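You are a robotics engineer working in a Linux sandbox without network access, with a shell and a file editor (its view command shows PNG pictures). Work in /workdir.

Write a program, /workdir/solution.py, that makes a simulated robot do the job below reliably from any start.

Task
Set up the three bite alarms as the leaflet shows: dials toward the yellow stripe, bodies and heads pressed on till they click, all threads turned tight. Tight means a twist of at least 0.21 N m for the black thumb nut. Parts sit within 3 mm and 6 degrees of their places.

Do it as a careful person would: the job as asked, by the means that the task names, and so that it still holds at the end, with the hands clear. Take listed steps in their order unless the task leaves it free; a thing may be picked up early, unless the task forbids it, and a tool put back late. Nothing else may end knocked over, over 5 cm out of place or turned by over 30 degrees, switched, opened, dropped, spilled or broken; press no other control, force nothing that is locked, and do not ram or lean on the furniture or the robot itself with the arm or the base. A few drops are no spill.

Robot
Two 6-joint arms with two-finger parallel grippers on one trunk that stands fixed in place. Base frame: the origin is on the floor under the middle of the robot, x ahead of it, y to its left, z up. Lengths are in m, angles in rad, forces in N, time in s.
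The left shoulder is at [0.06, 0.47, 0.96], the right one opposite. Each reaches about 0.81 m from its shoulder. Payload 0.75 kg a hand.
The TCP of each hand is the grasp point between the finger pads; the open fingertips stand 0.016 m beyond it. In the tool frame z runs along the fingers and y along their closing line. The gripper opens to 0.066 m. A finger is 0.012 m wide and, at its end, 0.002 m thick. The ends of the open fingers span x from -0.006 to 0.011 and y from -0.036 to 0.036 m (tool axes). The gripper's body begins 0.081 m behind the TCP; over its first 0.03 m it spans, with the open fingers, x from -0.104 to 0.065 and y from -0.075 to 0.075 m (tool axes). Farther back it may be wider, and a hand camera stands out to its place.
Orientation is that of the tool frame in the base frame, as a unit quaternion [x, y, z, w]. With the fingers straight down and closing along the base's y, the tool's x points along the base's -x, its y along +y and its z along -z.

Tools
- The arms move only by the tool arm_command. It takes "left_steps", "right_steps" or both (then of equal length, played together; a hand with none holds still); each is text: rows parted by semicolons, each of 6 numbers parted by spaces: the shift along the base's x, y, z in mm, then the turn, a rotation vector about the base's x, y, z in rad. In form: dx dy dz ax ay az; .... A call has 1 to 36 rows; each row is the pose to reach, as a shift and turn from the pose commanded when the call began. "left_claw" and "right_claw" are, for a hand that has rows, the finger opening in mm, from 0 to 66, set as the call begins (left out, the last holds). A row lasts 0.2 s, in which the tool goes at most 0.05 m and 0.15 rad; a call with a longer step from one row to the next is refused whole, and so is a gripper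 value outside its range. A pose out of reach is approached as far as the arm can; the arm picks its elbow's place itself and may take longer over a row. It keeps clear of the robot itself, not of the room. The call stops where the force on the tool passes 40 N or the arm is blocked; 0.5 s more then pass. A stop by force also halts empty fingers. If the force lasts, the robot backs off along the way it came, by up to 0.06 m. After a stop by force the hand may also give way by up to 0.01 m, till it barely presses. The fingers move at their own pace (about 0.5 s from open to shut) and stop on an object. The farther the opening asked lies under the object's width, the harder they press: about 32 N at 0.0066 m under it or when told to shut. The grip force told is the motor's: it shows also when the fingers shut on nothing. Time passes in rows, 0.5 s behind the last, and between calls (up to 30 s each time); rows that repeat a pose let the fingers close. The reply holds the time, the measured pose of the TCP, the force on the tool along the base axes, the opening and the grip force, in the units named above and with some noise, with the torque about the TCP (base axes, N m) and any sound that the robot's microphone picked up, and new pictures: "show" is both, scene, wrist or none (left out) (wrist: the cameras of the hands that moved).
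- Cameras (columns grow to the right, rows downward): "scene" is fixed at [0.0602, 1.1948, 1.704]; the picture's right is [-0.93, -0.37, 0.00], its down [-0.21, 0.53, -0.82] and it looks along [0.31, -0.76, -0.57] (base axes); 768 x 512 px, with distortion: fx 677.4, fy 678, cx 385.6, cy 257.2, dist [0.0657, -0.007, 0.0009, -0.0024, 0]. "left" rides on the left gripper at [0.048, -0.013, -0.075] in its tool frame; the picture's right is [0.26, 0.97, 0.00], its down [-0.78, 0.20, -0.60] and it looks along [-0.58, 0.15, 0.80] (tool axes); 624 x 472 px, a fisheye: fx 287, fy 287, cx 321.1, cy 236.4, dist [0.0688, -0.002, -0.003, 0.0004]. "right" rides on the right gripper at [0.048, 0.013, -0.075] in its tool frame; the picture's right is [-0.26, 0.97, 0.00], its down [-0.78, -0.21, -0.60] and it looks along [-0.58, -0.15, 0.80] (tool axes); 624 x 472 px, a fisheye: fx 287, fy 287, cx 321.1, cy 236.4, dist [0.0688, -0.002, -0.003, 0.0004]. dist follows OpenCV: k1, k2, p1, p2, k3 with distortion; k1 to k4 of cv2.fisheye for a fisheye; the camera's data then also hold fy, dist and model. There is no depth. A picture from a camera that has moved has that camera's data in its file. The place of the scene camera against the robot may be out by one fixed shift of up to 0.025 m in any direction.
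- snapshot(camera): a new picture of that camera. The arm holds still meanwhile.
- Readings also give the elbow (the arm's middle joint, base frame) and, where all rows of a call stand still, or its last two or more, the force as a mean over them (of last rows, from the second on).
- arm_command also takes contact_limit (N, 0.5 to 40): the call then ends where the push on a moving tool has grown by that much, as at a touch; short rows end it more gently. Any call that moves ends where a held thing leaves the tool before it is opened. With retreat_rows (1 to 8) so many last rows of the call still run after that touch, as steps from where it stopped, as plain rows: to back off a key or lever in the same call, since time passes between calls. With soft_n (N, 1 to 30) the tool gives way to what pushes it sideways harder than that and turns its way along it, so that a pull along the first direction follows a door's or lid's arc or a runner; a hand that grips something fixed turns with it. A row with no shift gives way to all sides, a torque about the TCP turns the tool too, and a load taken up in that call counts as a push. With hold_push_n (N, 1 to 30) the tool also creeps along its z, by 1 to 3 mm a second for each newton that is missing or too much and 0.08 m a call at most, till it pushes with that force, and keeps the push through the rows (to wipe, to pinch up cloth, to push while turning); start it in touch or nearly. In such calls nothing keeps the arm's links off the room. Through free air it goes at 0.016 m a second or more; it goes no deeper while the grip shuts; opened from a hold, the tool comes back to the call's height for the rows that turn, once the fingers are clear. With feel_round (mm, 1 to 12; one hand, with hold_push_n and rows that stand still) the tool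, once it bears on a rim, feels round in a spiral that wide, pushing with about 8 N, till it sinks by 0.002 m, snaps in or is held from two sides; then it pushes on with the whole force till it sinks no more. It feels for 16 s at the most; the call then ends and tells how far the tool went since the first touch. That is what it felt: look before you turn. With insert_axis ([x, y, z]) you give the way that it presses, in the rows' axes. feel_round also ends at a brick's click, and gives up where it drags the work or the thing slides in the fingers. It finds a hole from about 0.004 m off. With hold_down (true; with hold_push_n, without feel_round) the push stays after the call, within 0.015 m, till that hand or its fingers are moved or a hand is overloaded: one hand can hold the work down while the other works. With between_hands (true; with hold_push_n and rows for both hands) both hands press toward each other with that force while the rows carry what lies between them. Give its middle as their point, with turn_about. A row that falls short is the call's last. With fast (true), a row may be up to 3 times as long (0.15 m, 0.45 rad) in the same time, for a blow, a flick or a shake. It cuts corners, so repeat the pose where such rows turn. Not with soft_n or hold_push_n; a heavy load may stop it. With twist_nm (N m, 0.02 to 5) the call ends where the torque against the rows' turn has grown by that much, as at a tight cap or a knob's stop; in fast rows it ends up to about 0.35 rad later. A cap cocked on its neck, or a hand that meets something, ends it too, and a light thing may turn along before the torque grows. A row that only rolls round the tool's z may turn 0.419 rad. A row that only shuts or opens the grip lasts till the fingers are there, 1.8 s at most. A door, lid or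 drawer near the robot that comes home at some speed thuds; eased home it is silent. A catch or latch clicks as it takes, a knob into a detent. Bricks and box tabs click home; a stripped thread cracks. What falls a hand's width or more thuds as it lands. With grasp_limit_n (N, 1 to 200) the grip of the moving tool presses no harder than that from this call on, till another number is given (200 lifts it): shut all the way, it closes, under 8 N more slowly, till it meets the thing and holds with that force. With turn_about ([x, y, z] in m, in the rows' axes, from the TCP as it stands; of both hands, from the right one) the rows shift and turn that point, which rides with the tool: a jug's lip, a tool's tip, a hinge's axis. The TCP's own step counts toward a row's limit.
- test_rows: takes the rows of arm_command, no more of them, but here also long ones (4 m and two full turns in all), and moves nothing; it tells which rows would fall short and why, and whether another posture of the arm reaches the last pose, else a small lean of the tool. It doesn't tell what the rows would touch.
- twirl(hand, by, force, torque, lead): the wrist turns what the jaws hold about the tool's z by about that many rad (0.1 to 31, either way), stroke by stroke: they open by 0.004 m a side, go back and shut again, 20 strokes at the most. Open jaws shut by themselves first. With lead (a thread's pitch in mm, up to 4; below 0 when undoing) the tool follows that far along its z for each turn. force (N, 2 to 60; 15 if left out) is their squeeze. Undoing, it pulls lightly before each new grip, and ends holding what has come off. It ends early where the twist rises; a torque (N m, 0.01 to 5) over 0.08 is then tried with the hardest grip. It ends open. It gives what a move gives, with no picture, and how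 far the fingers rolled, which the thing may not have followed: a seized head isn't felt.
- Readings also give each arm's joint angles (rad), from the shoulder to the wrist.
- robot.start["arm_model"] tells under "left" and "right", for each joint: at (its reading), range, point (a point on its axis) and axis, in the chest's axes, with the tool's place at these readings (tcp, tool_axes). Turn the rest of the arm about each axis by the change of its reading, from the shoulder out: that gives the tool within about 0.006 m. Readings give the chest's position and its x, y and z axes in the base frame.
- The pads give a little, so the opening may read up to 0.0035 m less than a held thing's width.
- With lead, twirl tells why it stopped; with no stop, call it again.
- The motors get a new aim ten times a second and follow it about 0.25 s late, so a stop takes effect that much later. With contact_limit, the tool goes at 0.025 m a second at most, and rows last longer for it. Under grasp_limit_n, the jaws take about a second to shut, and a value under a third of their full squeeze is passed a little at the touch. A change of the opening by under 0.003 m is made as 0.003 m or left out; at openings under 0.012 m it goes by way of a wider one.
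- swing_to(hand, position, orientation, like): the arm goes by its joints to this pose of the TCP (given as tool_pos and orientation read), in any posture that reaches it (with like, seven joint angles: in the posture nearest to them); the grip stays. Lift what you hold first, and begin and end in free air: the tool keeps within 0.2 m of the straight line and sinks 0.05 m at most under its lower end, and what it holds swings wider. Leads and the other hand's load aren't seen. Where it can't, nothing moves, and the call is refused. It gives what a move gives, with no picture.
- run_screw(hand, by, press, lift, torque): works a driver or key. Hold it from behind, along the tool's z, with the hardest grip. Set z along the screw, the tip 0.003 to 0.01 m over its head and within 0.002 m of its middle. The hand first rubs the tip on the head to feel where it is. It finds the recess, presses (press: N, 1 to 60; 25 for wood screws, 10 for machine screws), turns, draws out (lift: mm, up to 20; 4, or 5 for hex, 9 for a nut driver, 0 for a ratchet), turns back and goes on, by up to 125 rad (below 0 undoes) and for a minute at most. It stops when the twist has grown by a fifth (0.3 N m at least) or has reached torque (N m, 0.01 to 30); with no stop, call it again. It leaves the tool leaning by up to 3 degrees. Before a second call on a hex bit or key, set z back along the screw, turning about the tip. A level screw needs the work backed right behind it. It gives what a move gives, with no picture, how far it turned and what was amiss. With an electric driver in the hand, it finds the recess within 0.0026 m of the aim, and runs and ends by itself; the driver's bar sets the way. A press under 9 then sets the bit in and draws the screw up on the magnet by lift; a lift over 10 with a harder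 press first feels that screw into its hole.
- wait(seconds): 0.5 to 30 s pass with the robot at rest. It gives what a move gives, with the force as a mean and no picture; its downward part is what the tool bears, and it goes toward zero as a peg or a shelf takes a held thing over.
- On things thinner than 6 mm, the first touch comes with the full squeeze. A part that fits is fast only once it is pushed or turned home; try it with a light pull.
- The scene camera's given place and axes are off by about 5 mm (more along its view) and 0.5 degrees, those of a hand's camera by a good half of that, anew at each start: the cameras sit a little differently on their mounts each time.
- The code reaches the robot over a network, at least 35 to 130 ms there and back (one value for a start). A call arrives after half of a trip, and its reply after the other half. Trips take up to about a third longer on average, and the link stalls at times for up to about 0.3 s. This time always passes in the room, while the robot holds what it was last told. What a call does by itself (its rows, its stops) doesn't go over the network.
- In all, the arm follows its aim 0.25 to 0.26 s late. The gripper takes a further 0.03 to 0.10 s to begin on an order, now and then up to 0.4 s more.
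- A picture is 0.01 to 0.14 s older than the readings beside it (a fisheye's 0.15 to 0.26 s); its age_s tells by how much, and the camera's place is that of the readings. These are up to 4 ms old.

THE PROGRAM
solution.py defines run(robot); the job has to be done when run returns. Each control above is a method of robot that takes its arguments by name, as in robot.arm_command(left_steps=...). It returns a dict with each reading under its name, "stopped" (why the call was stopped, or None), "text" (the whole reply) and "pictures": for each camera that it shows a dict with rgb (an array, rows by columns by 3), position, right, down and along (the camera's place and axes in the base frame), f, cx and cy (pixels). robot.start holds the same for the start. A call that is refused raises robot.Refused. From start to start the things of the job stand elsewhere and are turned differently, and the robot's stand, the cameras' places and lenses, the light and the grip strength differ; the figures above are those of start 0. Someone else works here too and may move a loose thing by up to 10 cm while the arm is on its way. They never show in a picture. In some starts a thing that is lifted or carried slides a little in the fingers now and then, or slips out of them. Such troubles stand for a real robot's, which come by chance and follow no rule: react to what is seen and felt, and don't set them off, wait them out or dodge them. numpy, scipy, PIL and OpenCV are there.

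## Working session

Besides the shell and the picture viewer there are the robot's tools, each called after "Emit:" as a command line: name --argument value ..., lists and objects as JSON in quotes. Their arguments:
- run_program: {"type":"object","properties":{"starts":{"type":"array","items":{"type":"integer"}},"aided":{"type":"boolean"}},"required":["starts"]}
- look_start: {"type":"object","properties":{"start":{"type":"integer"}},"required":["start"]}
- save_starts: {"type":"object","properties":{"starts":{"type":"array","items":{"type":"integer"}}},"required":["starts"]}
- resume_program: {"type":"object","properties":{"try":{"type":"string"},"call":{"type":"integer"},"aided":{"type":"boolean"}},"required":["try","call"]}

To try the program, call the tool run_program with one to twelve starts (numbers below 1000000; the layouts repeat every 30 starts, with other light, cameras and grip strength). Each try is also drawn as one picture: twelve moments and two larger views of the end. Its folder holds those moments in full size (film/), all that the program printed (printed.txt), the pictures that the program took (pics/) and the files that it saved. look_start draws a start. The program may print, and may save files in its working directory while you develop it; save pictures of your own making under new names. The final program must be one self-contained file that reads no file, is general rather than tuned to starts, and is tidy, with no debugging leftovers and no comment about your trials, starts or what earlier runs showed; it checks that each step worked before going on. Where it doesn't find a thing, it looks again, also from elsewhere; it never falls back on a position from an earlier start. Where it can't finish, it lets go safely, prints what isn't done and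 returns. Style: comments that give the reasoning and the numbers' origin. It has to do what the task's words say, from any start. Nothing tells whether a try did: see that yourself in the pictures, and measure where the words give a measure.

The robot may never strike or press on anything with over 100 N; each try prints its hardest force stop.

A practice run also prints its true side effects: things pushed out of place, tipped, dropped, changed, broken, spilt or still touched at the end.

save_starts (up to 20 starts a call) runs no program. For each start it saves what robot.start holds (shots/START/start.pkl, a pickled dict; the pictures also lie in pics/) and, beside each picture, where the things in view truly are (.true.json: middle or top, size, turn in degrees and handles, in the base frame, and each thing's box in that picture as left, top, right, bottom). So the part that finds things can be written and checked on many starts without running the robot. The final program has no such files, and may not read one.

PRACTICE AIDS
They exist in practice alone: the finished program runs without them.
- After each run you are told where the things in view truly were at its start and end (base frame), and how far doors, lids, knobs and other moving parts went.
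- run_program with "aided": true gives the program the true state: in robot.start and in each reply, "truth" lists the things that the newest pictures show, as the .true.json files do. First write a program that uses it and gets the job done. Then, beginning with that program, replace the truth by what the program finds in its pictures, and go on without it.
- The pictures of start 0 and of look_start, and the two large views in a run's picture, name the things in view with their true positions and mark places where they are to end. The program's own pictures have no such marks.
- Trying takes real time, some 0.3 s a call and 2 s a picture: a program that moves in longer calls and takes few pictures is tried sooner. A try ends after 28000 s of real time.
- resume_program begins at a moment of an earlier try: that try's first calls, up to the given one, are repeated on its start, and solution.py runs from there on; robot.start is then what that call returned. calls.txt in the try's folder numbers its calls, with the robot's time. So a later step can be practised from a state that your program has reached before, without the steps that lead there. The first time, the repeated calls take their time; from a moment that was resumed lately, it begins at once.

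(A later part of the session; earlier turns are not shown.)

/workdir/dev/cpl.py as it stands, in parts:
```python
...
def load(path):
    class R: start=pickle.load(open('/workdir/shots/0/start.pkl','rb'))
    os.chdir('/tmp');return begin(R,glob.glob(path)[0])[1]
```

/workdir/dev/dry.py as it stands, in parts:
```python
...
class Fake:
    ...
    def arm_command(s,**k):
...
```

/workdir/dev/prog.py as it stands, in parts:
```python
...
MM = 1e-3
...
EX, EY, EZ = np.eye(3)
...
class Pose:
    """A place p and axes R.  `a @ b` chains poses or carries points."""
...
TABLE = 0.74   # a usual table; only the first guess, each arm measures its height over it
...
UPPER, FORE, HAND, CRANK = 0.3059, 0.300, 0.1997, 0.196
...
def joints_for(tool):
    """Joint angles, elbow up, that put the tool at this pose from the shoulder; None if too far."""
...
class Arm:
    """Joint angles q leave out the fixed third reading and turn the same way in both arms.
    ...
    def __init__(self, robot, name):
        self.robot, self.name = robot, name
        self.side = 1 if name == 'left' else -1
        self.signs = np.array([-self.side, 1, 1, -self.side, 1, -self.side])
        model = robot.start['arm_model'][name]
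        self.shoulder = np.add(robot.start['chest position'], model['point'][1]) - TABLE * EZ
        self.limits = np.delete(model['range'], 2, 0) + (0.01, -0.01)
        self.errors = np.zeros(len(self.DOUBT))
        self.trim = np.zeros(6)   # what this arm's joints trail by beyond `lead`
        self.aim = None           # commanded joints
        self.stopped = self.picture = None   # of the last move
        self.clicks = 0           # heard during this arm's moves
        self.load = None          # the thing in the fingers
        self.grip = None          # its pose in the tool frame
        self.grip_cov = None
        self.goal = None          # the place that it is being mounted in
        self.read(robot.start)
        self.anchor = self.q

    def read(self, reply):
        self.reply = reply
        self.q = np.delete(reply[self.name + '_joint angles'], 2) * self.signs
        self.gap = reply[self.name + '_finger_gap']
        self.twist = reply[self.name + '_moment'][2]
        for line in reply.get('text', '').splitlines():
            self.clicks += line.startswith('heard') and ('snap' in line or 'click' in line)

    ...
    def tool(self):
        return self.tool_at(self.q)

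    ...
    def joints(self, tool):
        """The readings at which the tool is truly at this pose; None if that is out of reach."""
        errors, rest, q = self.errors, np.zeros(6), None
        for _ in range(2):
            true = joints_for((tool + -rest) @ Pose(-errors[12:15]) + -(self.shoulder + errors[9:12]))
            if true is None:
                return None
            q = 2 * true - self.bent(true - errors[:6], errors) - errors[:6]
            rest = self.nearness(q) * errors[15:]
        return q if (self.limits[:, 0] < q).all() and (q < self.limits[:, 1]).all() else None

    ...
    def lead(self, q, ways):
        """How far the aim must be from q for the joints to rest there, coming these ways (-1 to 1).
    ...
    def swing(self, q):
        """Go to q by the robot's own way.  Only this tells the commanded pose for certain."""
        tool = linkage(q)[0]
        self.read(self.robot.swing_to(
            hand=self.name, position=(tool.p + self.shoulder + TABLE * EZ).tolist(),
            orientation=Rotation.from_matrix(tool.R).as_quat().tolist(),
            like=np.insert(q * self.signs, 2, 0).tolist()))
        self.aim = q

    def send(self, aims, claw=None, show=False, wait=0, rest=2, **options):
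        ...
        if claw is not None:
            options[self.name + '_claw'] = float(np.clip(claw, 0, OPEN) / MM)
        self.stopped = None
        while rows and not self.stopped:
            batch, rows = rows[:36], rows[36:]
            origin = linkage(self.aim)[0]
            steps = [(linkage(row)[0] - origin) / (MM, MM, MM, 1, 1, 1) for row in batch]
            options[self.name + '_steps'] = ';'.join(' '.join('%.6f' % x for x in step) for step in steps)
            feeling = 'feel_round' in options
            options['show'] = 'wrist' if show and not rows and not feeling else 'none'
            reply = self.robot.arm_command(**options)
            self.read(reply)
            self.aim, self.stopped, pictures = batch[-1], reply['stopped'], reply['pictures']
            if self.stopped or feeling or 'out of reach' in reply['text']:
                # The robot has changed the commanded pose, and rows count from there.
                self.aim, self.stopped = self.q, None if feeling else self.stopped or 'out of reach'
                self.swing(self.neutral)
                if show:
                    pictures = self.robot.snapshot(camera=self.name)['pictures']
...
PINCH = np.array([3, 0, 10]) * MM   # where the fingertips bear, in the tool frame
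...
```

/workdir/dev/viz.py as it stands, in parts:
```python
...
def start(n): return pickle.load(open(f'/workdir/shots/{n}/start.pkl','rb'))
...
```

```bash
cd /workdir; cat > /tmp/w/first2.py <<'E'
import sys,glob,pickle,re;sys.path.insert(0,'/workdir/dev')
import numpy as np, prog
from prog import *
np.set_printoptions(suppress=True,precision=1,linewidth=200)
class R: start=pickle.load(open('/workdir/shots/0/start.pkl','rb'))
arms={n:Arm(R,n) for n in('left','right')}
for run,which in (('036_start23',1),('039_start112',0),('036_start19',0),('036_start12',1),('039_start113',0),('039_start117',0)):
    L=pickle.load(open('runs/%s/log.pkl'%run,'rb'));C=L['calls'];last=-99;firsts=[]
    for i,c in enumerate(C):
        if 'twist_nm' not in c['k']: continue
        if c['n']-last>12: firsts.append(i)
        last=c['n']
    i=firsts[which];h='left' if 'left_steps' in C[i]['k'] else 'right';a=arms[h]
    print(run,h)
    lk=[l for l in L['looks'] if l['n']<C[i]['n'] and l['arm']==h][-1];a.errors=lk['errors'];a.anchor=lk['q']
    nut=[t[1] for t in lk['things'] if t[0]=='nut' and t[1].p[2]>.1]
    nut=min(nut,key=lambda p:np.linalg.norm(p.p-lk['tool'].p))
    pq=None
    for c in C[i-3:i+5]:
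        a.read(c['r']);st=c['k'].get(h+'_steps','').split(';')
        print(' ',c['n'],'rows',len(st),'last',np.array(st[-1].split(),float)[:3] if st[0] else '','claw',c['k'].get(h+'_claw'),'gap %.1f'%(a.gap*1000),'pinch-nut',((a.tool@PINCH)-nut.p-.012*EZ)*1000,'dq',(a.q-pq)*1000 if pq is not None else '','F',c['r'][h+'_ft_force']);pq=a.q
E
python /tmp/w/first2.py
```

```text
036_start23 right
  260 rows 6 last [ 11.3  -4.2 -32.7] claw 66.0 gap 65.8 pinch-nut [ -4.5 -29.1  32.5] dq  F [-13.0, -7.3, -1.4]
  261 rows 6 last [  2.6  33.1 -32.3] claw 46.0 gap 45.8 pinch-nut [1.  1.9 0.1] dq [  40.  187. -258.  -42.   38.   93.] F [-14.5, -8.9, 0.4]
  262 rows 3 last [ 3.   0.2 16.5] claw 0.0 gap 28.1 pinch-nut [ 2.6  5.5 16.6] dq [  2.   0. -46.  -2.  19.  12.] F [-13.8, -8.6, -0.5]
  263 rows 22 last [ -4.7   1.7 -12.9] claw None gap 28.1 pinch-nut [ 1.1  0.6 -0.2] dq [  312.     3.    42. -1317.   -15.  2065.] F [8.5, 10.7, 8.9]
  264 rows 3 last [ 4.3  1.5 23.6] claw 46.0 gap 46.1 pinch-nut [ 3.4  3.2 16.2] dq [  0.  12. -73.  14.  35. -34.] F [-9.3, -11.8, -0.2]
  265 rows 22 last [ -0.6  -6.3 -26.1] claw None gap 46.1 pinch-nut [1.1 0.9 1.2] dq [ -316.   -36.   119.  1319.   -63. -2066.] F [-14.4, -9.4, 1.1]
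  266 rows 3 last [ 1.   2.1 16.5] claw 0.0 gap 28.8 pinch-nut [2.1 1.6 8.1] dq [  0.   0. -21.  -5.  12.   5.] F [0.1, 0.0, 0.8]
  267 rows 22 last [ -4.6   2.6 -14. ] claw None gap 28.8 pinch-nut [ 2.9 -0.2  6.3] dq [  313.    21.   -39. -1323.    24.  2082.] F [6.6, 6.9, 9.3]
039_start112 left
  100 rows 9 last [ -0.4 -19.2 -27.4] claw 66.0 gap 65.7 pinch-nut [-25.1 -15.2  30. ] dq  F [-12.2, 14.5, -1.5]
  101 rows 7 last [ 30.3  17.2 -30.9] claw 46.0 gap 46.0 pinch-nut [ 2.6  0.1 -2.5] dq [ 52.  78. -45.   0. -60.   7.] F [-12.1, 12.5, 0.5]
  102 rows 3 last [ 0.6 -1.8 11.7] claw 0.0 gap 28.9 pinch-nut [ 4.8 -1.9  5.5] dq [  0.   2. -28.   0.   7.  12.] F [-2.0, 3.5, -0.6]
  103 rows 32 last [ -5.   10.7 -31. ] claw None gap 28.9 pinch-nut [-2.2 -3.2 -1.3] dq [  436.   -58.   138. -1562.   -68.  2878.] F [-5.7, -0.3, 3.9]
  104 rows 3 last [ 0.8 -6.4 19.1] claw 46.0 gap 45.6 pinch-nut [ 0.6 -3.   6.5] dq [  2.   4. -33.   4.  16. -15.] F [-7.5, 2.8, -0.1]
  105 rows 31 last [-0.2 -5.4  0.4] claw None gap 45.6 pinch-nut [ 0.6 -1.4 -1.7] dq [ -443.    33.   -39.  1567.    26. -2891.] F [-13.2, 14.2, 0.5]
  106 rows 3 last [ 2.3 -0.3 12.6] claw 0.0 gap 28.5 pinch-nut [ 0.6 -1.8 -1.3] dq [ 0.  0. -2. -2.  0.  0.] F [2.9, -3.4, -1.4]
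  107 rows 32 last [ -3.1  12.2 -31.8] claw None gap 28.5 pinch-nut [-1.1 -1.1 -0.5] dq [  445.   -32.    61. -1567.   -31.  2903.] F [-11.9, 4.8, 3.1]
036_start19 left
  75 rows 7 last [  7.8 -18.4 -24.7] claw 66.0 gap 65.9 pinch-nut [-22.3 -12.9  35.2] dq  F [-12.9, 13.9, -2.0]
  76 rows 7 last [ 26.2  14.6 -35.8] claw 46.0 gap 45.9 pinch-nut [ 1.1 -0.7 -0.2] dq [ 42.  73. -24.   1. -65.  11.] F [-13.0, 11.3, -0.8]
  77 rows 3 last [-0.6 -1.6 13.6] claw 0.0 gap 28.1 pinch-nut [ 3.3 -0.8  7.2] dq [  2.  -1. -21.   0.   9.   5.] F [-10.9, 11.2, -1.7]
  78 rows 30 last [ 3.6  5.6 -4.5] claw None gap 28.1 pinch-nut [-1.2  0.1 -2.3] dq [  354.   -28.    85. -1193.   -47.  2674.] F [-3.4, 0.6, 3.6]
  79 rows 3 last [ 1.1 -2.8 18.1] claw 46.0 gap 45.9 pinch-nut [-1.8 -0.  -2.1] dq [ 0. -2.  4. -2.  0.  1.] F [-8.1, 2.6, -2.6]
  80 rows 31 last [ -7.   -2.5 -26.5] claw None gap 45.9 pinch-nut [ 0.5 -0.5  0.6] dq [ -356.    21.   -51.  1195.    30. -2684.] F [-12.9, 13.1, -0.5]
  81 rows 3 last [ 1.6  0.1 13.6] claw 0.0 gap 28.1 pinch-nut [ 0.7 -0.8  0.2] dq [-2.  0.  4.  7. -4. -5.] F [13.3, -12.4, 3.8]
  82 rows 30 last [ 4.2  5.3 -5.2] claw None gap 28.1 pinch-nut [-0.8 -0.1 -0.7] dq [  358.   -21.    42. -1200.   -26.  2689.] F [-17.0, 5.9, 1.8]
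036_start12 right
  245 rows 7 last [ 12.2  -6.2 -30.9] claw 66.0 gap 66.1 pinch-nut [ -4.4 -32.1  29.8] dq  F [-13.7, -5.9, 0.3]
  246 rows 6 last [  3.6  36.4 -29.1] claw 46.0 gap 46.1 pinch-nut [1.2 1.9 1.2] dq [  47.  157. -211.  -47.    7.   89.] F [-15.8, -8.8, 0.6]
  247 rows 3 last [ 2.5 -0.1 17.4] claw 0.0 gap 29.0 pinch-nut [2.3 3.8 8.4] dq [  3.   1. -26. -16.  11.  18.] F [-11.0, -6.1, -0.9]
  248 rows 22 last [ -9.9  -2.1 -41.6] claw None gap 29.0 pinch-nut [ 1.6 -0.6  0.4] dq [  351.   116.  -211. -1553.   159.  2335.] F [-4.9, -6.1, 5.5]
  249 rows 3 last [ 5.4  1.1 24.1] claw 46.0 gap 45.8 pinch-nut [ 3.1  2.6 13.4] dq [  -2.   56. -159.   44.   68.  -78.] F [-3.2, -3.5, 2.3]
  250 rows 23 last [ 3.8 -1.9  1.2] claw None gap 45.8 pinch-nut [1.4 2.  2.2] dq [ -351.  -179.   405.  1525.  -246. -2273.] F [-15.7, -7.7, 0.7]
  251 rows 3 last [ 1.   2.9 18.4] claw 0.0 gap 29.0 pinch-nut [0.5 3.6 4.8] dq [  4.   9. -32. -23.  22.  23.] F [-17.6, -8.2, -6.2]
  252 rows 22 last [-10.2  -2.  -43. ] claw None gap 28.7 pinch-nut [ 1.3 -0.4  1. ] dq [  349.   107.  -202. -1546.   150.  2326.] F [-5.6, -7.0, 4.4]
039_start113 left
  75 rows 8 last [  3.6 -18.8 -26.2] claw 66.0 gap 65.7 pinch-nut [-26.3 -16.1  29.2] dq  F [-11.2, 13.8, 0.0]
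  76 rows 7 last [ 30.4  17.6 -31.5] claw 46.0 gap 45.5 pinch-nut [ 0.7  0.8 -1.8] dq [ 54.  61. -18.  -2. -71.   4.] F [-11.5, 11.0, 0.9]
  77 rows 3 last [-1.2 -1.  12.5] claw 0.0 gap 28.7 pinch-nut [ 1.   0.6 -1.7] dq [ 0.  4. -8.  0.  3.  5.] F [0.9, 0.1, -1.7]
  78 rows 31 last [ -1.4   6.6 -22.1] claw None gap 28.7 pinch-nut [-1.4 -2.1 -1.9] dq [  440.   -41.    85. -1574.   -52.  2904.] F [-7.6, -0.1, 1.6]
  79 rows 3 last [ 0.9 -4.8 18.3] claw 46.0 gap 45.5 pinch-nut [-2.  -1.1 -3.9] dq [ 3.  6. -3. -6.  7.  2.] F [7.6, -2.5, -0.7]
  80 rows 30 last [-1.7 -3.6 -8. ] claw None gap 45.5 pinch-nut [ 1.1  0.4 -0.7] dq [ -443.    24.   -63.  1582.    33. -2917.] F [-11.5, 12.7, 0.1]
  81 rows 3 last [ 2.4  1.5 12.7] claw 0.0 gap 28.7 pinch-nut [ 1.1 -0.2 -0. ] dq [-2. -3.  7.  7. -5. -5.] F [9.9, -13.4, 4.0]
  82 rows 31 last [ -1.8   6.7 -23.1] claw None gap 28.7 pinch-nut [-0.8 -1.8  0.3] dq [  444.   -16.    31. -1583.   -16.  2908.] F [-9.0, 2.1, 2.4]
039_start117 left
  77 rows 8 last [  4.9 -18.3 -22.7] claw 66.0 gap 65.7 pinch-nut [-23.7 -14.8  35.8] dq  F [-12.9, 13.7, -1.9]
  78 rows 8 last [ 27.8  16.1 -35.6] claw 46.0 gap 46.0 pinch-nut [ 2.1 -0.3  0.5] dq [ 49.  66. -12.  -2. -79.   8.] F [-14.3, 13.4, -0.6]
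  79 rows 3 last [ 0.3 -1.5 14.2] claw 0.0 gap 28.9 pinch-nut [3.  1.  0.8] dq [2. 0. 0. 2. 0. 0.] F [-1.5, 0.4, -0.3]
  80 rows 30 last [ -2.    2.7 -11.9] claw None gap 28.9 pinch-nut [-1.5 -2.2 -1.4] dq [  393.    -1.    10. -1379.     4.  2748.] F [5.3, -3.7, 5.0]
  81 rows 3 last [ 0.7 -4.9 19. ] claw 46.0 gap 45.6 pinch-nut [-2.9 -1.8 -5.8] dq [ 0. -2. 18. -2. -7.  8.] F [1.0, 0.3, -2.2]
  82 rows 31 last [ -1.9   1.8 -20.7] claw None gap 45.6 pinch-nut [2.  0.5 0.5] dq [ -396.    28.   -77.  1381.    36. -2749.] F [-8.5, 10.0, -0.5]
  83 rows 3 last [ 3.1  0.7 14.2] claw 0.0 gap 28.9 pinch-nut [1.9 0.3 0.3] dq [ 0.  2. -4. -2.  2.  0.] F [-9.0, 9.1, -4.7]
  84 rows 30 last [ -1.8   2.3 -12. ] claw None gap 28.9 pinch-nut [-2.1 -2.6 -1.3] dq [  394.   -37.    79. -1374.   -40.  2739.] F [-2.9, -0.9, 3.5]
```

```bash
cd /workdir; cat src/e_linkage.py; cat > /tmp/w/bias.py <<'E'
import sys,glob,pickle,re;sys.path.insert(0,'/workdir/dev')
import numpy as np, prog
from prog import *
np.set_printoptions(suppress=True,precision=1,linewidth=200)
class R: start=pickle.load(open('/workdir/shots/0/start.pkl','rb'))
arms={n:Arm(R,n) for n in('left','right')}
D=[]
for f in sorted(glob.glob('runs/03[69]_*/log.pkl')):
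    L=pickle.load(open(f,'rb'));C=L['calls'];cmd={};aim={}
    for c in C:
        k=c['k']
        if c['name']=='swing_to':
            h=k['hand'];a=arms[h];cmd[h]=Pose(np.array(k['position'])-a.shoulder-TABLE*EZ,Rotation.from_quat(k['orientation']).as_matrix());since=c['n'];continue
        if c['name']!='arm_command': continue
        h='left' if 'left_steps' in k else 'right';a=arms[h]
        if h not in cmd: continue
        rows=np.array([r.split() for r in k[h+'_steps'].split(';')],float)*(MM,MM,MM,1,1,1)
        a.read(prev[h]) if 0 else None
        P=[cmd[h]]+[cmd[h]+r for r in rows];cmd[h]=P[-1]
        if c['r']['stopped'] or 'out of reach' in c['r']['text'] or 'feel_round' in k or 'twist_nm' in k or len(rows)<5: continue
        Q=[joints_for(p) for p in P[-5:]]
        if any(q is None for q in Q): continue
        a.read(c['r']);ways=np.sign(Q[-1]-Q[0])*(np.abs(Q[-1]-Q[0])>.004)
        a.trim[:]=0
        d=a.q-(Q[-1]-a.lead(a.q,ways))
        D.append(dict(run=f[5:-8],h=h,n=c['n'],q=a.q,d=d,ways=ways,claw=k.get(h+'_claw'),gap=a.gap,rows=len(rows),cmd=cmd[h],F=c['r'][h+'_ft_force']))
pickle.dump(D,open('/tmp/w/bias.pkl','wb'))
q=np.array([x['q'] for x in D]);d=np.array([x['d'] for x in D])*1000;w=np.array([x['ways'] for x in D]);gap=np.array([x['gap'] for x in D])
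e=q[:,2]-CRANK
for lo,hi in((.2,.4),(.4,.5),(.5,.6),(.6,.8),(.8,1.1),(1.1,1.5),(1.5,3)):
    for s in(-1,1):
        m=(e>lo)&(e<=hi)&(w[:,2]==s)&(gap>.0445)
        if m.sum()>3: print(lo,hi,s,m.sum(),'median',np.median(d[m],0),'iqr',np.subtract(*np.percentile(d[m],[75,25],axis=0)))
E
python /tmp/w/bias.py
```

```text
# ---------------------------------------------------------------------------
# The arms' geometry.  The room's frame is the base frame raised to the table top.
# ---------------------------------------------------------------------------

TABLE = 0.74   # a usual table; only the first guess, each arm measures its height over it

# Upper arm, forearm, wrist to TCP, and the crank in the upper arm: from robot.start["arm_model"].
UPPER, FORE, HAND, CRANK = 0.3059, 0.300, 0.1997, 0.196


def about_z(angle):
    c, s = math.cos(angle), math.sin(angle)
    return np.array([[c, -s, 0], [s, c, 0], [0, 0, 1]])


def about_y(angle):
    c, s = math.cos(angle), math.sin(angle)
    return np.array([[c, 0, s], [0, 1, 0], [-s, 0, c]])


def pointing(tilt, heading=0.0):
    """Tool axes with the fingers `tilt` off straight down toward `heading`, camera behind them."""
    return about_z(heading) @ about_y(-tilt) @ np.diag([-1., 1, -1])


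def linkage(q):
    """The tool's pose from the shoulder, and each joint's axis and a point on it."""
    waist = about_z(q[0])
    elbow = waist @ about_y(q[1] + CRANK)[:, 2] * UPPER
    forearm = waist @ about_y(q[1] + q[2])
    wrist = elbow + forearm[:, 2] * FORE
    rolled = forearm @ about_z(q[3])
    tool = rolled @ about_y(q[4]) @ about_z(q[5])
    axes = np.array([EZ, waist[:, 1], waist[:, 1], forearm[:, 2], rolled[:, 1], tool[:, 2]])
    points = np.array([0 * EZ, 0 * EZ, elbow, wrist, wrist, wrist])
    return Pose(wrist + tool[:, 2] * HAND, tool), axes, points


def jacobian(q):
    """The tool's shift and turn per radian of each joint (6 by 6)."""
    tool, axes, points = linkage(q)
    return np.r_[np.cross(axes, tool.p - points).T, axes.T]


def joints_for(tool):
    """Joint angles, elbow up, that put the tool at this pose from the shoulder; None if too far."""
    x, y, z = tool.p - tool.R[:, 2] * HAND
    span = math.hypot(x, y, z)
    if not 0.1 < span < UPPER + FORE:
        return None
    waist, pitch = math.atan2(y, x), math.atan2(math.hypot(x, y), z)
    upper = pitch - math.acos((UPPER ** 2 + span ** 2 - FORE ** 2) / (2 * UPPER * span))
    fore = pitch + math.acos((FORE ** 2 + span ** 2 - UPPER ** 2) / (2 * FORE * span))
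    rest = (about_z(waist) @ about_y(fore)).T @ tool.R
    return np.array([waist, upper - CRANK, fore - upper + CRANK, math.atan2(rest[1, 2], rest[0, 2]),
                     math.acos(np.clip(rest[2, 2], -1, 1)), math.atan2(rest[2, 1], -rest[2, 0])])
0.2 0.4 -1 580 median [ 0.3  4.2 -5.8  0.6 -0.7  1.3] iqr [ 1.9  9.7 19.4  5.8  9.3  8.4]
0.2 0.4 1 5 median [-0.3  1.5  8.7  2.6 -2.7  4.8] iqr [ 2.2  5.8 16.9  6.   6.1  9.5]
0.4 0.5 -1 693 median [ 0.4 -0.   2.4  1.7 -3.4 -1.4] iqr [ 1.7  7.7 13.9  6.2  8.1  8.2]
0.4 0.5 1 11 median [-0.2 -1.4 -3.2  2.4 -1.6  4.7] iqr [ 3.   9.3 23.9  4.6  7.6  9.8]
0.5 0.6 -1 91 median [ 0.3  7.2 -8.2 -6.1  0.4  2.8] iqr [ 1.9 11.3 19.  11.2  7.6 11.2]
0.5 0.6 1 6 median [ 0.3 -0.7  3.7  0.4  0.2 -2.2] iqr [ 1.6  9.1 14.6  2.4 10.6  2.5]
0.6 0.8 -1 50 median [ 0.   1.2 -3.3  0.1 -0.2  0.1] iqr [ 2.7  5.9 10.1  5.7  6.3  7.3]
0.6 0.8 1 22 median [ 0.2 -5.4  4.4  1.9 -2.8 -1.3] iqr [ 1.5  7.4 12.4  6.   5.8  6. ]
0.8 1.1 -1 250 median [-0.2  1.6 -0.1  0.5 -2.7 -0.5] iqr [3.5 6.5 9.3 5.7 7.8 6.8]
0.8 1.1 1 108 median [-0.2 -2.1  1.3  1.7 -1.7 -0.6] iqr [1.9 5.2 8.5 6.6 6.3 8.4]
1.1 1.5 -1 160 median [ 0.1  1.   1.2  0.1 -2.2  0.3] iqr [ 3.3  4.7  8.8  5.7 10.2  8.2]
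1.1 1.5 1 51 median [ 0.1 -0.3  6.8 -0.5 -4.1  1.4] iqr [2.7 6.5 6.8 4.6 7.8 5.9]
1.5 3 -1 136 median [ 0.1 -0.5  2.8 -0.3 -1.9 -0.3] iqr [3.4 4.7 8.2 4.4 7.8 7.2]
1.5 3 1 382 median [-0.3 -2.1  2.1 -0.1 -1.2  0. ] iqr [5.3 5.8 5.5 4.  4.9 7.3]
```

```bash
cd /workdir; cat > solution.py <<'E'
import numpy as np
def run(robot):
    def show(tag, r):
        print(tag, r['left_tool_pos'], r['left_finger_gap'], r['left_joint angles'][1:4:2], [t['centre'] for t in r.get('truth', []) if 'nut' in t['name']][:1])
    show('start', robot.start)
    still = ';'.join(['0 0 0 0 0 0'] * 3)
    for i in range(3):
        show('shut', robot.arm_command(left_steps=still, left_claw=0, show='wrist'))
        show('open', robot.arm_command(left_steps=still, left_claw=46))
    for i in range(4):
        show('tiny', robot.arm_command(left_steps=';'.join(['0 0 %.2f 0 0 0' % (0.01 * (-1) ** i)] * 3)))
E
```

```text
(no output)
```

Emit:
resume_program --try "040_start153" --call 95 --aided true

```text
start 153: the program ran to its end; ended at 359 s after 10 calls; force stops 0; side effects: none; picture: runs/045_start153/film.png
truly, at the start (base frame, m): square post middle [0.61, -0.218, 0.81], turned -90.0 degrees; square post middle [0.61, -0.282, 0.81], turned -90.0 degrees; buzz bar middle [0.439, 0.049, 0.754], turned -114.0 degrees; alarm battery middle [0.427, -0.232, 0.764], turned -93.0 degrees; alarm battery middle [0.655, -0.337, 0.764], turned -67.0 degrees; alarm battery middle [0.54, -0.382, 0.764], turned -64.0 degrees; black thumb nut middle [0.564, -0.126, 0.748], turned -110.0 degrees; black thumb nut middle [0.566, -0.295, 0.748], turned -72.0 degrees; red alarm body middle [0.464, 0.394, 0.773], turned -72.0 degrees; red alarm head middle [0.538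, 0.444, 0.77], turned -106.0 degrees; green alarm body middle [0.442, 0.469, 0.773], turned -75.0 degrees; green alarm head middle [0.63, 0.32, 0.77], turned -67.0 degrees; blue alarm body middle [0.596, 0.219, 0.773], turned -83.0 degrees; blue alarm head middle [0.54, 0.302, 0.77], turned -104.0 degrees
truly, at the end (base frame, m): square post middle [0.59, 0.12, 0.812], turned 0.0 degrees; buzz bar middle [0.591, 0.049, 0.862], turned -90.0 degrees; alarm battery middle [0.427, -0.232, 0.764], turned -93.0 degrees; alarm battery middle [0.54, -0.382, 0.764], turned -64.0 degrees; black thumb nut middle [0.59, 0.12, 0.878], turned -110.0 degrees; black thumb nut middle [0.566, -0.295, 0.748], turned -72.0 degrees; red alarm body middle [0.464, 0.394, 0.773], turned -72.0 degrees; red alarm head middle [0.538, 0.444, 0.77], turned -106.0 degrees; green alarm body middle [0.442, 0.469, 0.773], turned -75.0 degrees; green alarm head middle [0.63, 0.32, 0.77], turned -67.0 degrees; blue alarm body middle [0.43, 0.257, 0.773], turned -65.0 degrees; blue alarm head middle [0.54, 0.302, 0.77], turned -104.0 degrees; leaflet middle [0.803, 0.414, 0.873], turned -94.0 degrees
start [0.5848, 0.1092, 0.8875] 0.046 [1.03, 0.63] [[0.59, 0.12, 0.878]]
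shut [0.5853, 0.109, 0.8874] 0.0282 [1.031, 0.627] [[0.59, 0.12, 0.878]]
open [0.5859, 0.1092, 0.887] 0.0462 [1.033, 0.623] [[0.59, 0.12, 0.878]]
shut [0.5862, 0.1093, 0.887] 0.0284 [1.033, 0.621] [[0.59, 0.12, 0.878]]
open [0.5856, 0.1095, 0.8858] 0.0462 [1.035, 0.625] [[0.59, 0.12, 0.878]]
shut [0.5869, 0.1091, 0.886] 0.0282 [1.033, 0.628] [[0.591, 0.12, 0.878]]
open [0.5863, 0.1102, 0.8867] 0.0462 [1.033, 0.627] [[0.59, 0.12, 0.878]]
tiny [0.5864, 0.1102, 0.8867] 0.0462 [1.033, 0.627] [[0.59, 0.12, 0.878]]
tiny [0.5864, 0.1101, 0.8868] 0.0462 [1.033, 0.625] [[0.59, 0.12, 0.878]]
tiny [0.5865, 0.1101, 0.8868] 0.0462 [1.035, 0.625] [[0.59, 0.12, 0.878]]
tiny [0.5865, 0.11, 0.8868] 0.0462 [1.035, 0.625] [[0.59, 0.12, 0.878]]
```

```bash
cd /workdir; cp /tmp/solution_040.py solution.py; grep -n "neutral" src/*.py
```

```text
src/f_arm.py:153:                self.swing(self.neutral)
src/f_arm.py:159:    def neutral(self):
src/f_arm.py:204:        self.send([self.neutral], claw=gap, rest=rows, **options)
src/j_skills.py:167:        arm.send([arm.neutral], rest=1)
src/k_mounting.py:138:        arm.send([arm.neutral], show=True)
src/k_mounting.py:183:        arm.send([arm.neutral], claw=0.046, rest=2)
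```

```bash
cd /workdir; cat > /tmp/w/neut.py <<'E'
import sys,glob,pickle,re,collections;sys.path.insert(0,'/workdir/dev')
import numpy as np, prog
from prog import *
np.set_printoptions(suppress=True,precision=1,linewidth=200)
class R: start=pickle.load(open('/workdir/shots/0/start.pkl','rb'))
arms={n:Arm(R,n) for n in('left','right')}
D=collections.defaultdict(list)
for f in sorted(glob.glob(sys.argv[1]+'/log.pkl')):
    L=pickle.load(open(f,'rb'));C=L['calls']
    for i,c in enumerate(C[1:-1],1):
        k=c['k']
        if c['name']!='arm_command': continue
        h='left' if 'left_steps' in k else 'right';a=arms[h];rows=k[h+'_steps'].split(';')
        if len(set(rows))>1: continue
        lk=[l for l in L['looks'] if l['n']<c['n'] and l['arm']==h]
        if not lk: continue
        lk=lk[-1];P=[]
        for x in (C[i-1],c): a.read(x['r']);P.append((a.tool@PINCH)*1000)
        d=P[1]-P[0];e=a.q[2]-CRANK
        if len(rows)==6 and k.get(h+'_claw')==0: D['take'].append((*d,e))
        elif len(rows)==2 and h+'_claw' not in k and lk['load'] is not None:
            D['release '+(lk['things'][lk['load']][0].split()[-1] if P[1][2]>70 and P[1][0]>540 else 'table')].append((*d,e))
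for k,v in D.items():
    v=np.array(v);print(k,len(v),'dz pct 0 5 50 95 99 100',np.percentile(v[:,2],[0,5,50,95,99,100]),'dxy 50 95 100',np.percentile(np.hypot(v[:,0],v[:,1]),[50,95,100]),'elbow at |dz|>4',v[np.abs(v[:,2])>4,3].round(1)[:25])
E
python /tmp/w/neut.py 'runs/03[69]_*'
```

```text
Traceback (most recent call last):
  File "/tmp/w/neut.py", line 18, in <module>
    for x in (C[i-1],c): a.read(x['r']);P.append((a.tool@PINCH)*1000)
                         ~~~~~~^^^^^^^^
  File "/workdir/dev/prog.py", line 732, in read
    self.q = np.delete(reply[self.name + '_joint angles'], 2) * self.signs
                       ~~~~~^^^^^^^^^^^^^^^^^^^^^^^^^^^^^
KeyError: 'left_joint angles'
```

```bash
cd /workdir; sed -i "s/        for x in (C\[i-1\],c): a.read/        pv=[x for x in C[:i] if h+'_joint angles' in x['r']][-1]\n        for x in (pv,c): a.read/" /tmp/w/neut.py; python /tmp/w/neut.py 'runs/03[69]_*'
```

```text
take 305 dz pct 0 5 50 95 99 100 [-1.3 -0.7  0.1  1.2  2.4  4.7] dxy 50 95 100 [0.6 1.4 2.4] elbow at |dz|>4 [0.7 0.7]
release table 116 dz pct 0 5 50 95 99 100 [-1.2 -0.9  0.   1.1  2.   2.4] dxy 50 95 100 [0.4 1.2 1.5] elbow at |dz|>4 []
release nut 38 dz pct 0 5 50 95 99 100 [-1.2 -0.9  0.5  3.9  3.9  3.9] dxy 50 95 100 [0.5 1.5 2. ] elbow at |dz|>4 []
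release body 30 dz pct 0 5 50 95 99 100 [-0.6 -0.4  0.1  1.   1.3  1.3] dxy 50 95 100 [0.2 0.7 0.8] elbow at |dz|>4 []
release head 30 dz pct 0 5 50 95 99 100 [-1.3 -0.7  0.   1.1  1.2  1.3] dxy 50 95 100 [0.4 1.1 1.8] elbow at |dz|>4 []
```

```bash
cd /workdir; for f in $(grep -l "slipped out" runs/*/notes.txt 2>/dev/null); do echo "## $f"; grep -B3 -A6 "slipped out" $f | grep -E "take|slipped|FOUND|enter|MOVED" | cut -c1-170 | head -7; done 2>/dev/null | head -120; grep -c "slipped out" runs/0[2-4]*/printed.txt | grep -v ":0"
```

```text
## runs/020_start0/notes.txt
 73 take post left 0 30 85 [376.  48.  -0.]
 80 PRINT left post: the post slipped out of the fingers
 80 take post right 0 20 60 [ 609. -220.    6.]
## runs/020_start3/notes.txt
 77 PRINT left post: the post slipped out of the fingers
 77 take post right 0 20 85 [ 610. -225.    6.]
 89 take post left -90 30 85 [332.  -2.  -0.]
## runs/020_start8/notes.txt
 67 PRINT right post: the post slipped out of the fingers
 68 take post right 0 55 85 [592. -20.   0.]
 74   enter [-7.1  1.  21.5  1.9  5.7 -0.4] F [2.6 2.2 5.1] m0.78 base seen 0.61 TRUE [-1. -1. 22.] err [ 0. -0. -1.] t1
 75   enter [ 3.4 -0.  30.8 -0.7 -1.  -1.3] F [0.6 1.9 8.7] m0.71 base None 0.61 TRUE [ 2.  1. 32.] err [ 0. -0. -1.] t5
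## runs/021_start11/notes.txt
416 take battery right 0 10 38 [ 483. -332.    1.]
423 PRINT green battery: the battery slipped out of the fingers
423 take battery right 0 45 38 [ 731. -353.   -0.]
431 take battery left 0 60 38 [481.   0.   0.]
438   enter [ 0.7  0.9 26.9  0.3 -1.  -0. ] F [ 1.  -2.4  9.5] m0.91 base seen 0.85 TRUE [ 1.  1. 25.] err [-1. -0.  1.] t2
## runs/021_start12/notes.txt
320 take green body left 0 10 52 [404. 388.   0.]
327 PRINT green body: the green body slipped out of the fingers
328 take green body left 0 10 52 [402. 390.  -0.]
336 PRINT green body: the green body slipped out of the fingers
## runs/021_start19/notes.txt
381 take battery right 90 10 38 [ 435. -368.    0.]
388 PRINT red battery: the battery slipped out of the fingers
388 take battery right 0 10 38 [ 563. -371.    0.]
396 take battery left 0 25 38 [432. -50.   0.]
404   MOVED battery [ 430.8 -165.3    0. ] [ 18.3 -81.7   0.    0.    0.  -21.8] 0.74
## runs/024_start0/notes.txt
 23   MOVED red body [492.  264.9   0. ] [ -0.1  29.3  16.7 -56.9 -70.2  10.3] 0.81
 23 DROPPED the red body slipped out of the fingers [474. 290.  74.]
 23 FOUND red body [464. 312.  15.] up [ 1.  0. -0.] z [-0.8  0.5 -0. ] m0.81 ([0.464, 0.31, 0.756], -123.0, 90)
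 23 take red body left 180 50 52 [492. 294.  17.]
 35 take nut left -75 25 12.5 [ 340. -107.   -0.]
 42 DROPPED the nut slipped out of the fingers [405. -29.  73.]
 49   MOVED nut [403.6 -32.1   0. ] [ -39.9  -19.    12.8   17.1 -105.6  -95.5] 0.84
## runs/024_start11/notes.txt
 13 take battery right -90 15 38 [ 596. -420.    0.]
 21 DROPPED the battery slipped out of the fingers [ 428. -258.  114.]
 23   MOVED battery [ 437.9 -239.6    0. ] [ -8.1  -9.9  13.3  75.5 -48.7   1.7] 0.84
 23 FOUND battery [ 417. -270.   13.] up [-0. -1.  0.] z [-0.5 -0.8  0. ] m0.84 ([0.415, -0.27, 0.753], 57.0, 90)
 23 take battery right 90 50 38 [ 430. -250.   13.]
 32 take nut right 90 10 12.5 [ 398. -155.   -0.]
 39 DROPPED the nut slipped out of the fingers [409.  19.  74.]
## runs/024_start17/notes.txt
 13 take blue body left 0 10 40 [592. 237.  -0.]
 21 DROPPED the blue body slipped out of the fingers [451.  81.  81.]
 22   MOVED blue body [449.4  81.9   0. ] [18.6 -9.2 13.9 39.6 81.8 41.9] 0.83
 22 FOUND blue body [501.  73.  17.] up [-1.  0.  0.] z [1. 0. 0.] m0.83 ([0.498, 0.069, 0.756], -90.0, 90)
 22 take blue body left 0 120 52 [468.  73.  14.]
 41 take battery right 90 20 38 [ 545. -309.    0.]
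 48 DROPPED the battery slipped out of the fingers [ 405. -208.   99.]
## runs/024_start3/notes.txt
 13 take blue body left 0 15 52 [599. 213.   0.]
 21 DROPPED the blue body slipped out of the fingers [389. 267. 124.]
 22   MOVED blue body [411.5 266.9   0. ] [-37.4   4.7  15.3 -20.7 -88.7  -3.8] 0.89
 22 FOUND blue body [342. 281.  13.] up [ 1.  0. -0.] z [-1.   0.3 -0. ] m0.89 ([0.342, 0.283, 0.756], -105.0, 90)
 22 take blue body left 0 -120 52 [374. 272.  15.]
 42 take blue head left 0 10 26 [540. 298.   0.]
 49 DROPPED the blue head slipped out of the fingers [415. 267. 120.]
## runs/024_start5/notes.txt
 26 take green body left 0 10 52 [492. 382.  -0.]
 33 DROPPED the green body slipped out of the fingers [391. -49.  90.]
 35   MOVED green body [430.3 -55.5   0. ] [-62.4   1.3  67.4 179.6  -7.4   0. ] 0.64
 35 FOUND green body [366. -54.  34.] up [ 0.  0. -1.] z [ 0. -0. -1.] m0.64 ([0.356, -0.057, 0.756], -90.0, 90)
 35 take green body right 90 -130 53 [368. -54.  67.]
 51 take blue head left 0 10 26 [525. 308.  -0.]
 59 DROPPED the blue head slipped out of the fingers [521. 275.  99.]
## runs/024_start8/notes.txt
 13 take nut right -45 10 12.5 [ 350. -216.   -0.]
 21 DROPPED the nut slipped out of the fingers [ 513. -148.  110.]
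 22   MOVED nut [ 523.9 -145.5    0. ] [-49.2 -11.   -1.2  -1.2  -2.  -57.6] 0.89
 22 FOUND nut [ 475. -156.    7.] up [ 0. -0.  1.] z [-0.  0.  1.] m0.89 ([0.475, -0.156, 0.748], -40.0, 0)
 22 take blue body left 0 10 52 [503. 257.   0.]
 30 DROPPED the blue body slipped out of the fingers [389. 131. 119.]
 31   MOVED blue body [418.6 120.6   0. ] [-25.3   8.6  15.4 -23.3 -88.2   0.1] 0.80
## runs/025_start0/notes.txt
 15 take red body left 0 10 52 [459. 383.  -0.]
 24 DROPPED the red body slipped out of the fingers [474. 290.  74.]
 25   MOVED red body [494.4 266.9   0. ] [-21.2   7.   17.3 -62.5 -68.6   3.5] 0.82
 26 FOUND red body [447. 295.  15.] up [ 1.  0. -0.] z [-0.8  0.6 -0. ] m0.78 seen False ([0.448, 0.294, 0.756], -129.0, 90)
 26 take red body left 180 50 52 [473. 274.  17.]
 41 take nut left -75 25 12.5 [ 340. -107.   -0.]
 48 DROPPED the nut slipped out of the fingers [405. -29.  73.]
## runs/025_start11/notes.txt
 13 take battery right -90 15 38 [ 596. -420.    0.]
 22 DROPPED the battery slipped out of the fingers [ 428. -258.  114.]
 23   MOVED battery [ 433.7 -241.6    0. ] [  -2.1   -8.7   11.4  -66.2 -108.1  127.6] 0.72
 24 FOUND battery [ 418. -270.   15.] up [-0. -1. -0.] z [-0.5 -0.8 -0. ] m0.84 seen False ([0.416, -0.271, 0.753], 58.0, 90)
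 24 take battery right 90 50 38 [ 431. -250.   15.]
 35 take nut right 90 10 12.5 [ 397. -155.   -0.]
 42 DROPPED the nut slipped out of the fingers [409.  19.  74.]
## runs/025_start17/notes.txt
 13 take blue body left 0 10 40 [592. 237.  -0.]
 21 DROPPED the blue body slipped out of the fingers [451.  81.  81.]
 22   MOVED blue body [451.5  80.9   0. ] [ -0.3 -20.1  13.8  25.7  90.9  55.4] 0.87
 23 FOUND blue body [478.  70.  17.] up [-1.  0.  0.] z [-0.9 -0.3  0. ] m0.90 seen False ([0.479, 0.068, 0.756], -70.0, 90)
 23 take bar right 0 30 21 [421.  16.   0.]
 25   MOVED blue body [509.7  81.5  14.7] [-55.9 -19.6   0.4   0.2   0.5 179.9] 0.89
 55 take battery right 90 20 38 [ 544. -309.    0.]
## runs/025_start22/notes.txt
 13 take nut right 75 10 12.5 [ 462. -284.   -0.]
 20   MOVED nut [ 461.  -222.7    0. ] [  7.5  -2.5  14.3 -83.   76.1 104.9] 0.94
 20 DROPPED the nut slipped out of the fingers [ 453. -213.   61.]
 22 FOUND nut [ 465. -217.   13.] up [-1. -0. -0.] z [-0.5  0.9 -0. ] m0.88 seen False ([0.461, -0.216, 0.755], -151.0, 90)
 22 take nut right 0 50 12.5 [ 469. -225.   14.]
 32 FOUND nut [ 430. -100.    7.] up [ 0. -0.  1.] z [-0.  0.  1.] m0.93 seen False ([0.425, -0.099, 0.748], -22.0, 0)
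 32 take battery right 0 10 38 [ 409. -328.    0.]
## runs/025_start26/notes.txt
 13 take blue head left 0 10 26 [576. 394.  -0.]
 21 DROPPED the blue head slipped out of the fingers [509. 289.  85.]
 22   MOVED blue head [516.7 306.7   0. ] [  -3.7  -25.3   17.   -66.4 -108.2  125.7] 0.92
 23 FOUND blue head [497. 256.  17.] up [-1.  0. -0.] z [-0.5 -0.8 -0. ] m0.92 seen False ([0.497, 0.253, 0.756], -32.0, 90)
 23 take blue head left 0 80 26 [513. 281.  17.]
 52 take nut right 90 10 12.5 [331.  51.  -0.]
 60 DROPPED the nut slipped out of the fingers [ 418. -191.  119.]
## runs/025_start5/notes.txt
 26 take green body left 0 10 52 [491. 382.  -0.]
runs/020_start0/printed.txt:1
runs/020_start3/printed.txt:1
runs/020_start8/printed.txt:1
runs/021_start11/printed.txt:1
runs/021_start12/printed.txt:2
runs/021_start19/printed.txt:1
runs/026_start20/printed.txt:1
runs/026_start22/printed.txt:1
runs/026_start24/printed.txt:1
runs/030_start120/printed.txt:1
runs/030_start125/printed.txt:1
runs/031_start101/printed.txt:1
runs/031_start106/printed.txt:1
runs/039_start113/printed.txt:1
runs/039_start115/printed.txt:1
runs/040_start151/printed.txt:1
runs/040_start153/printed.txt:1
```

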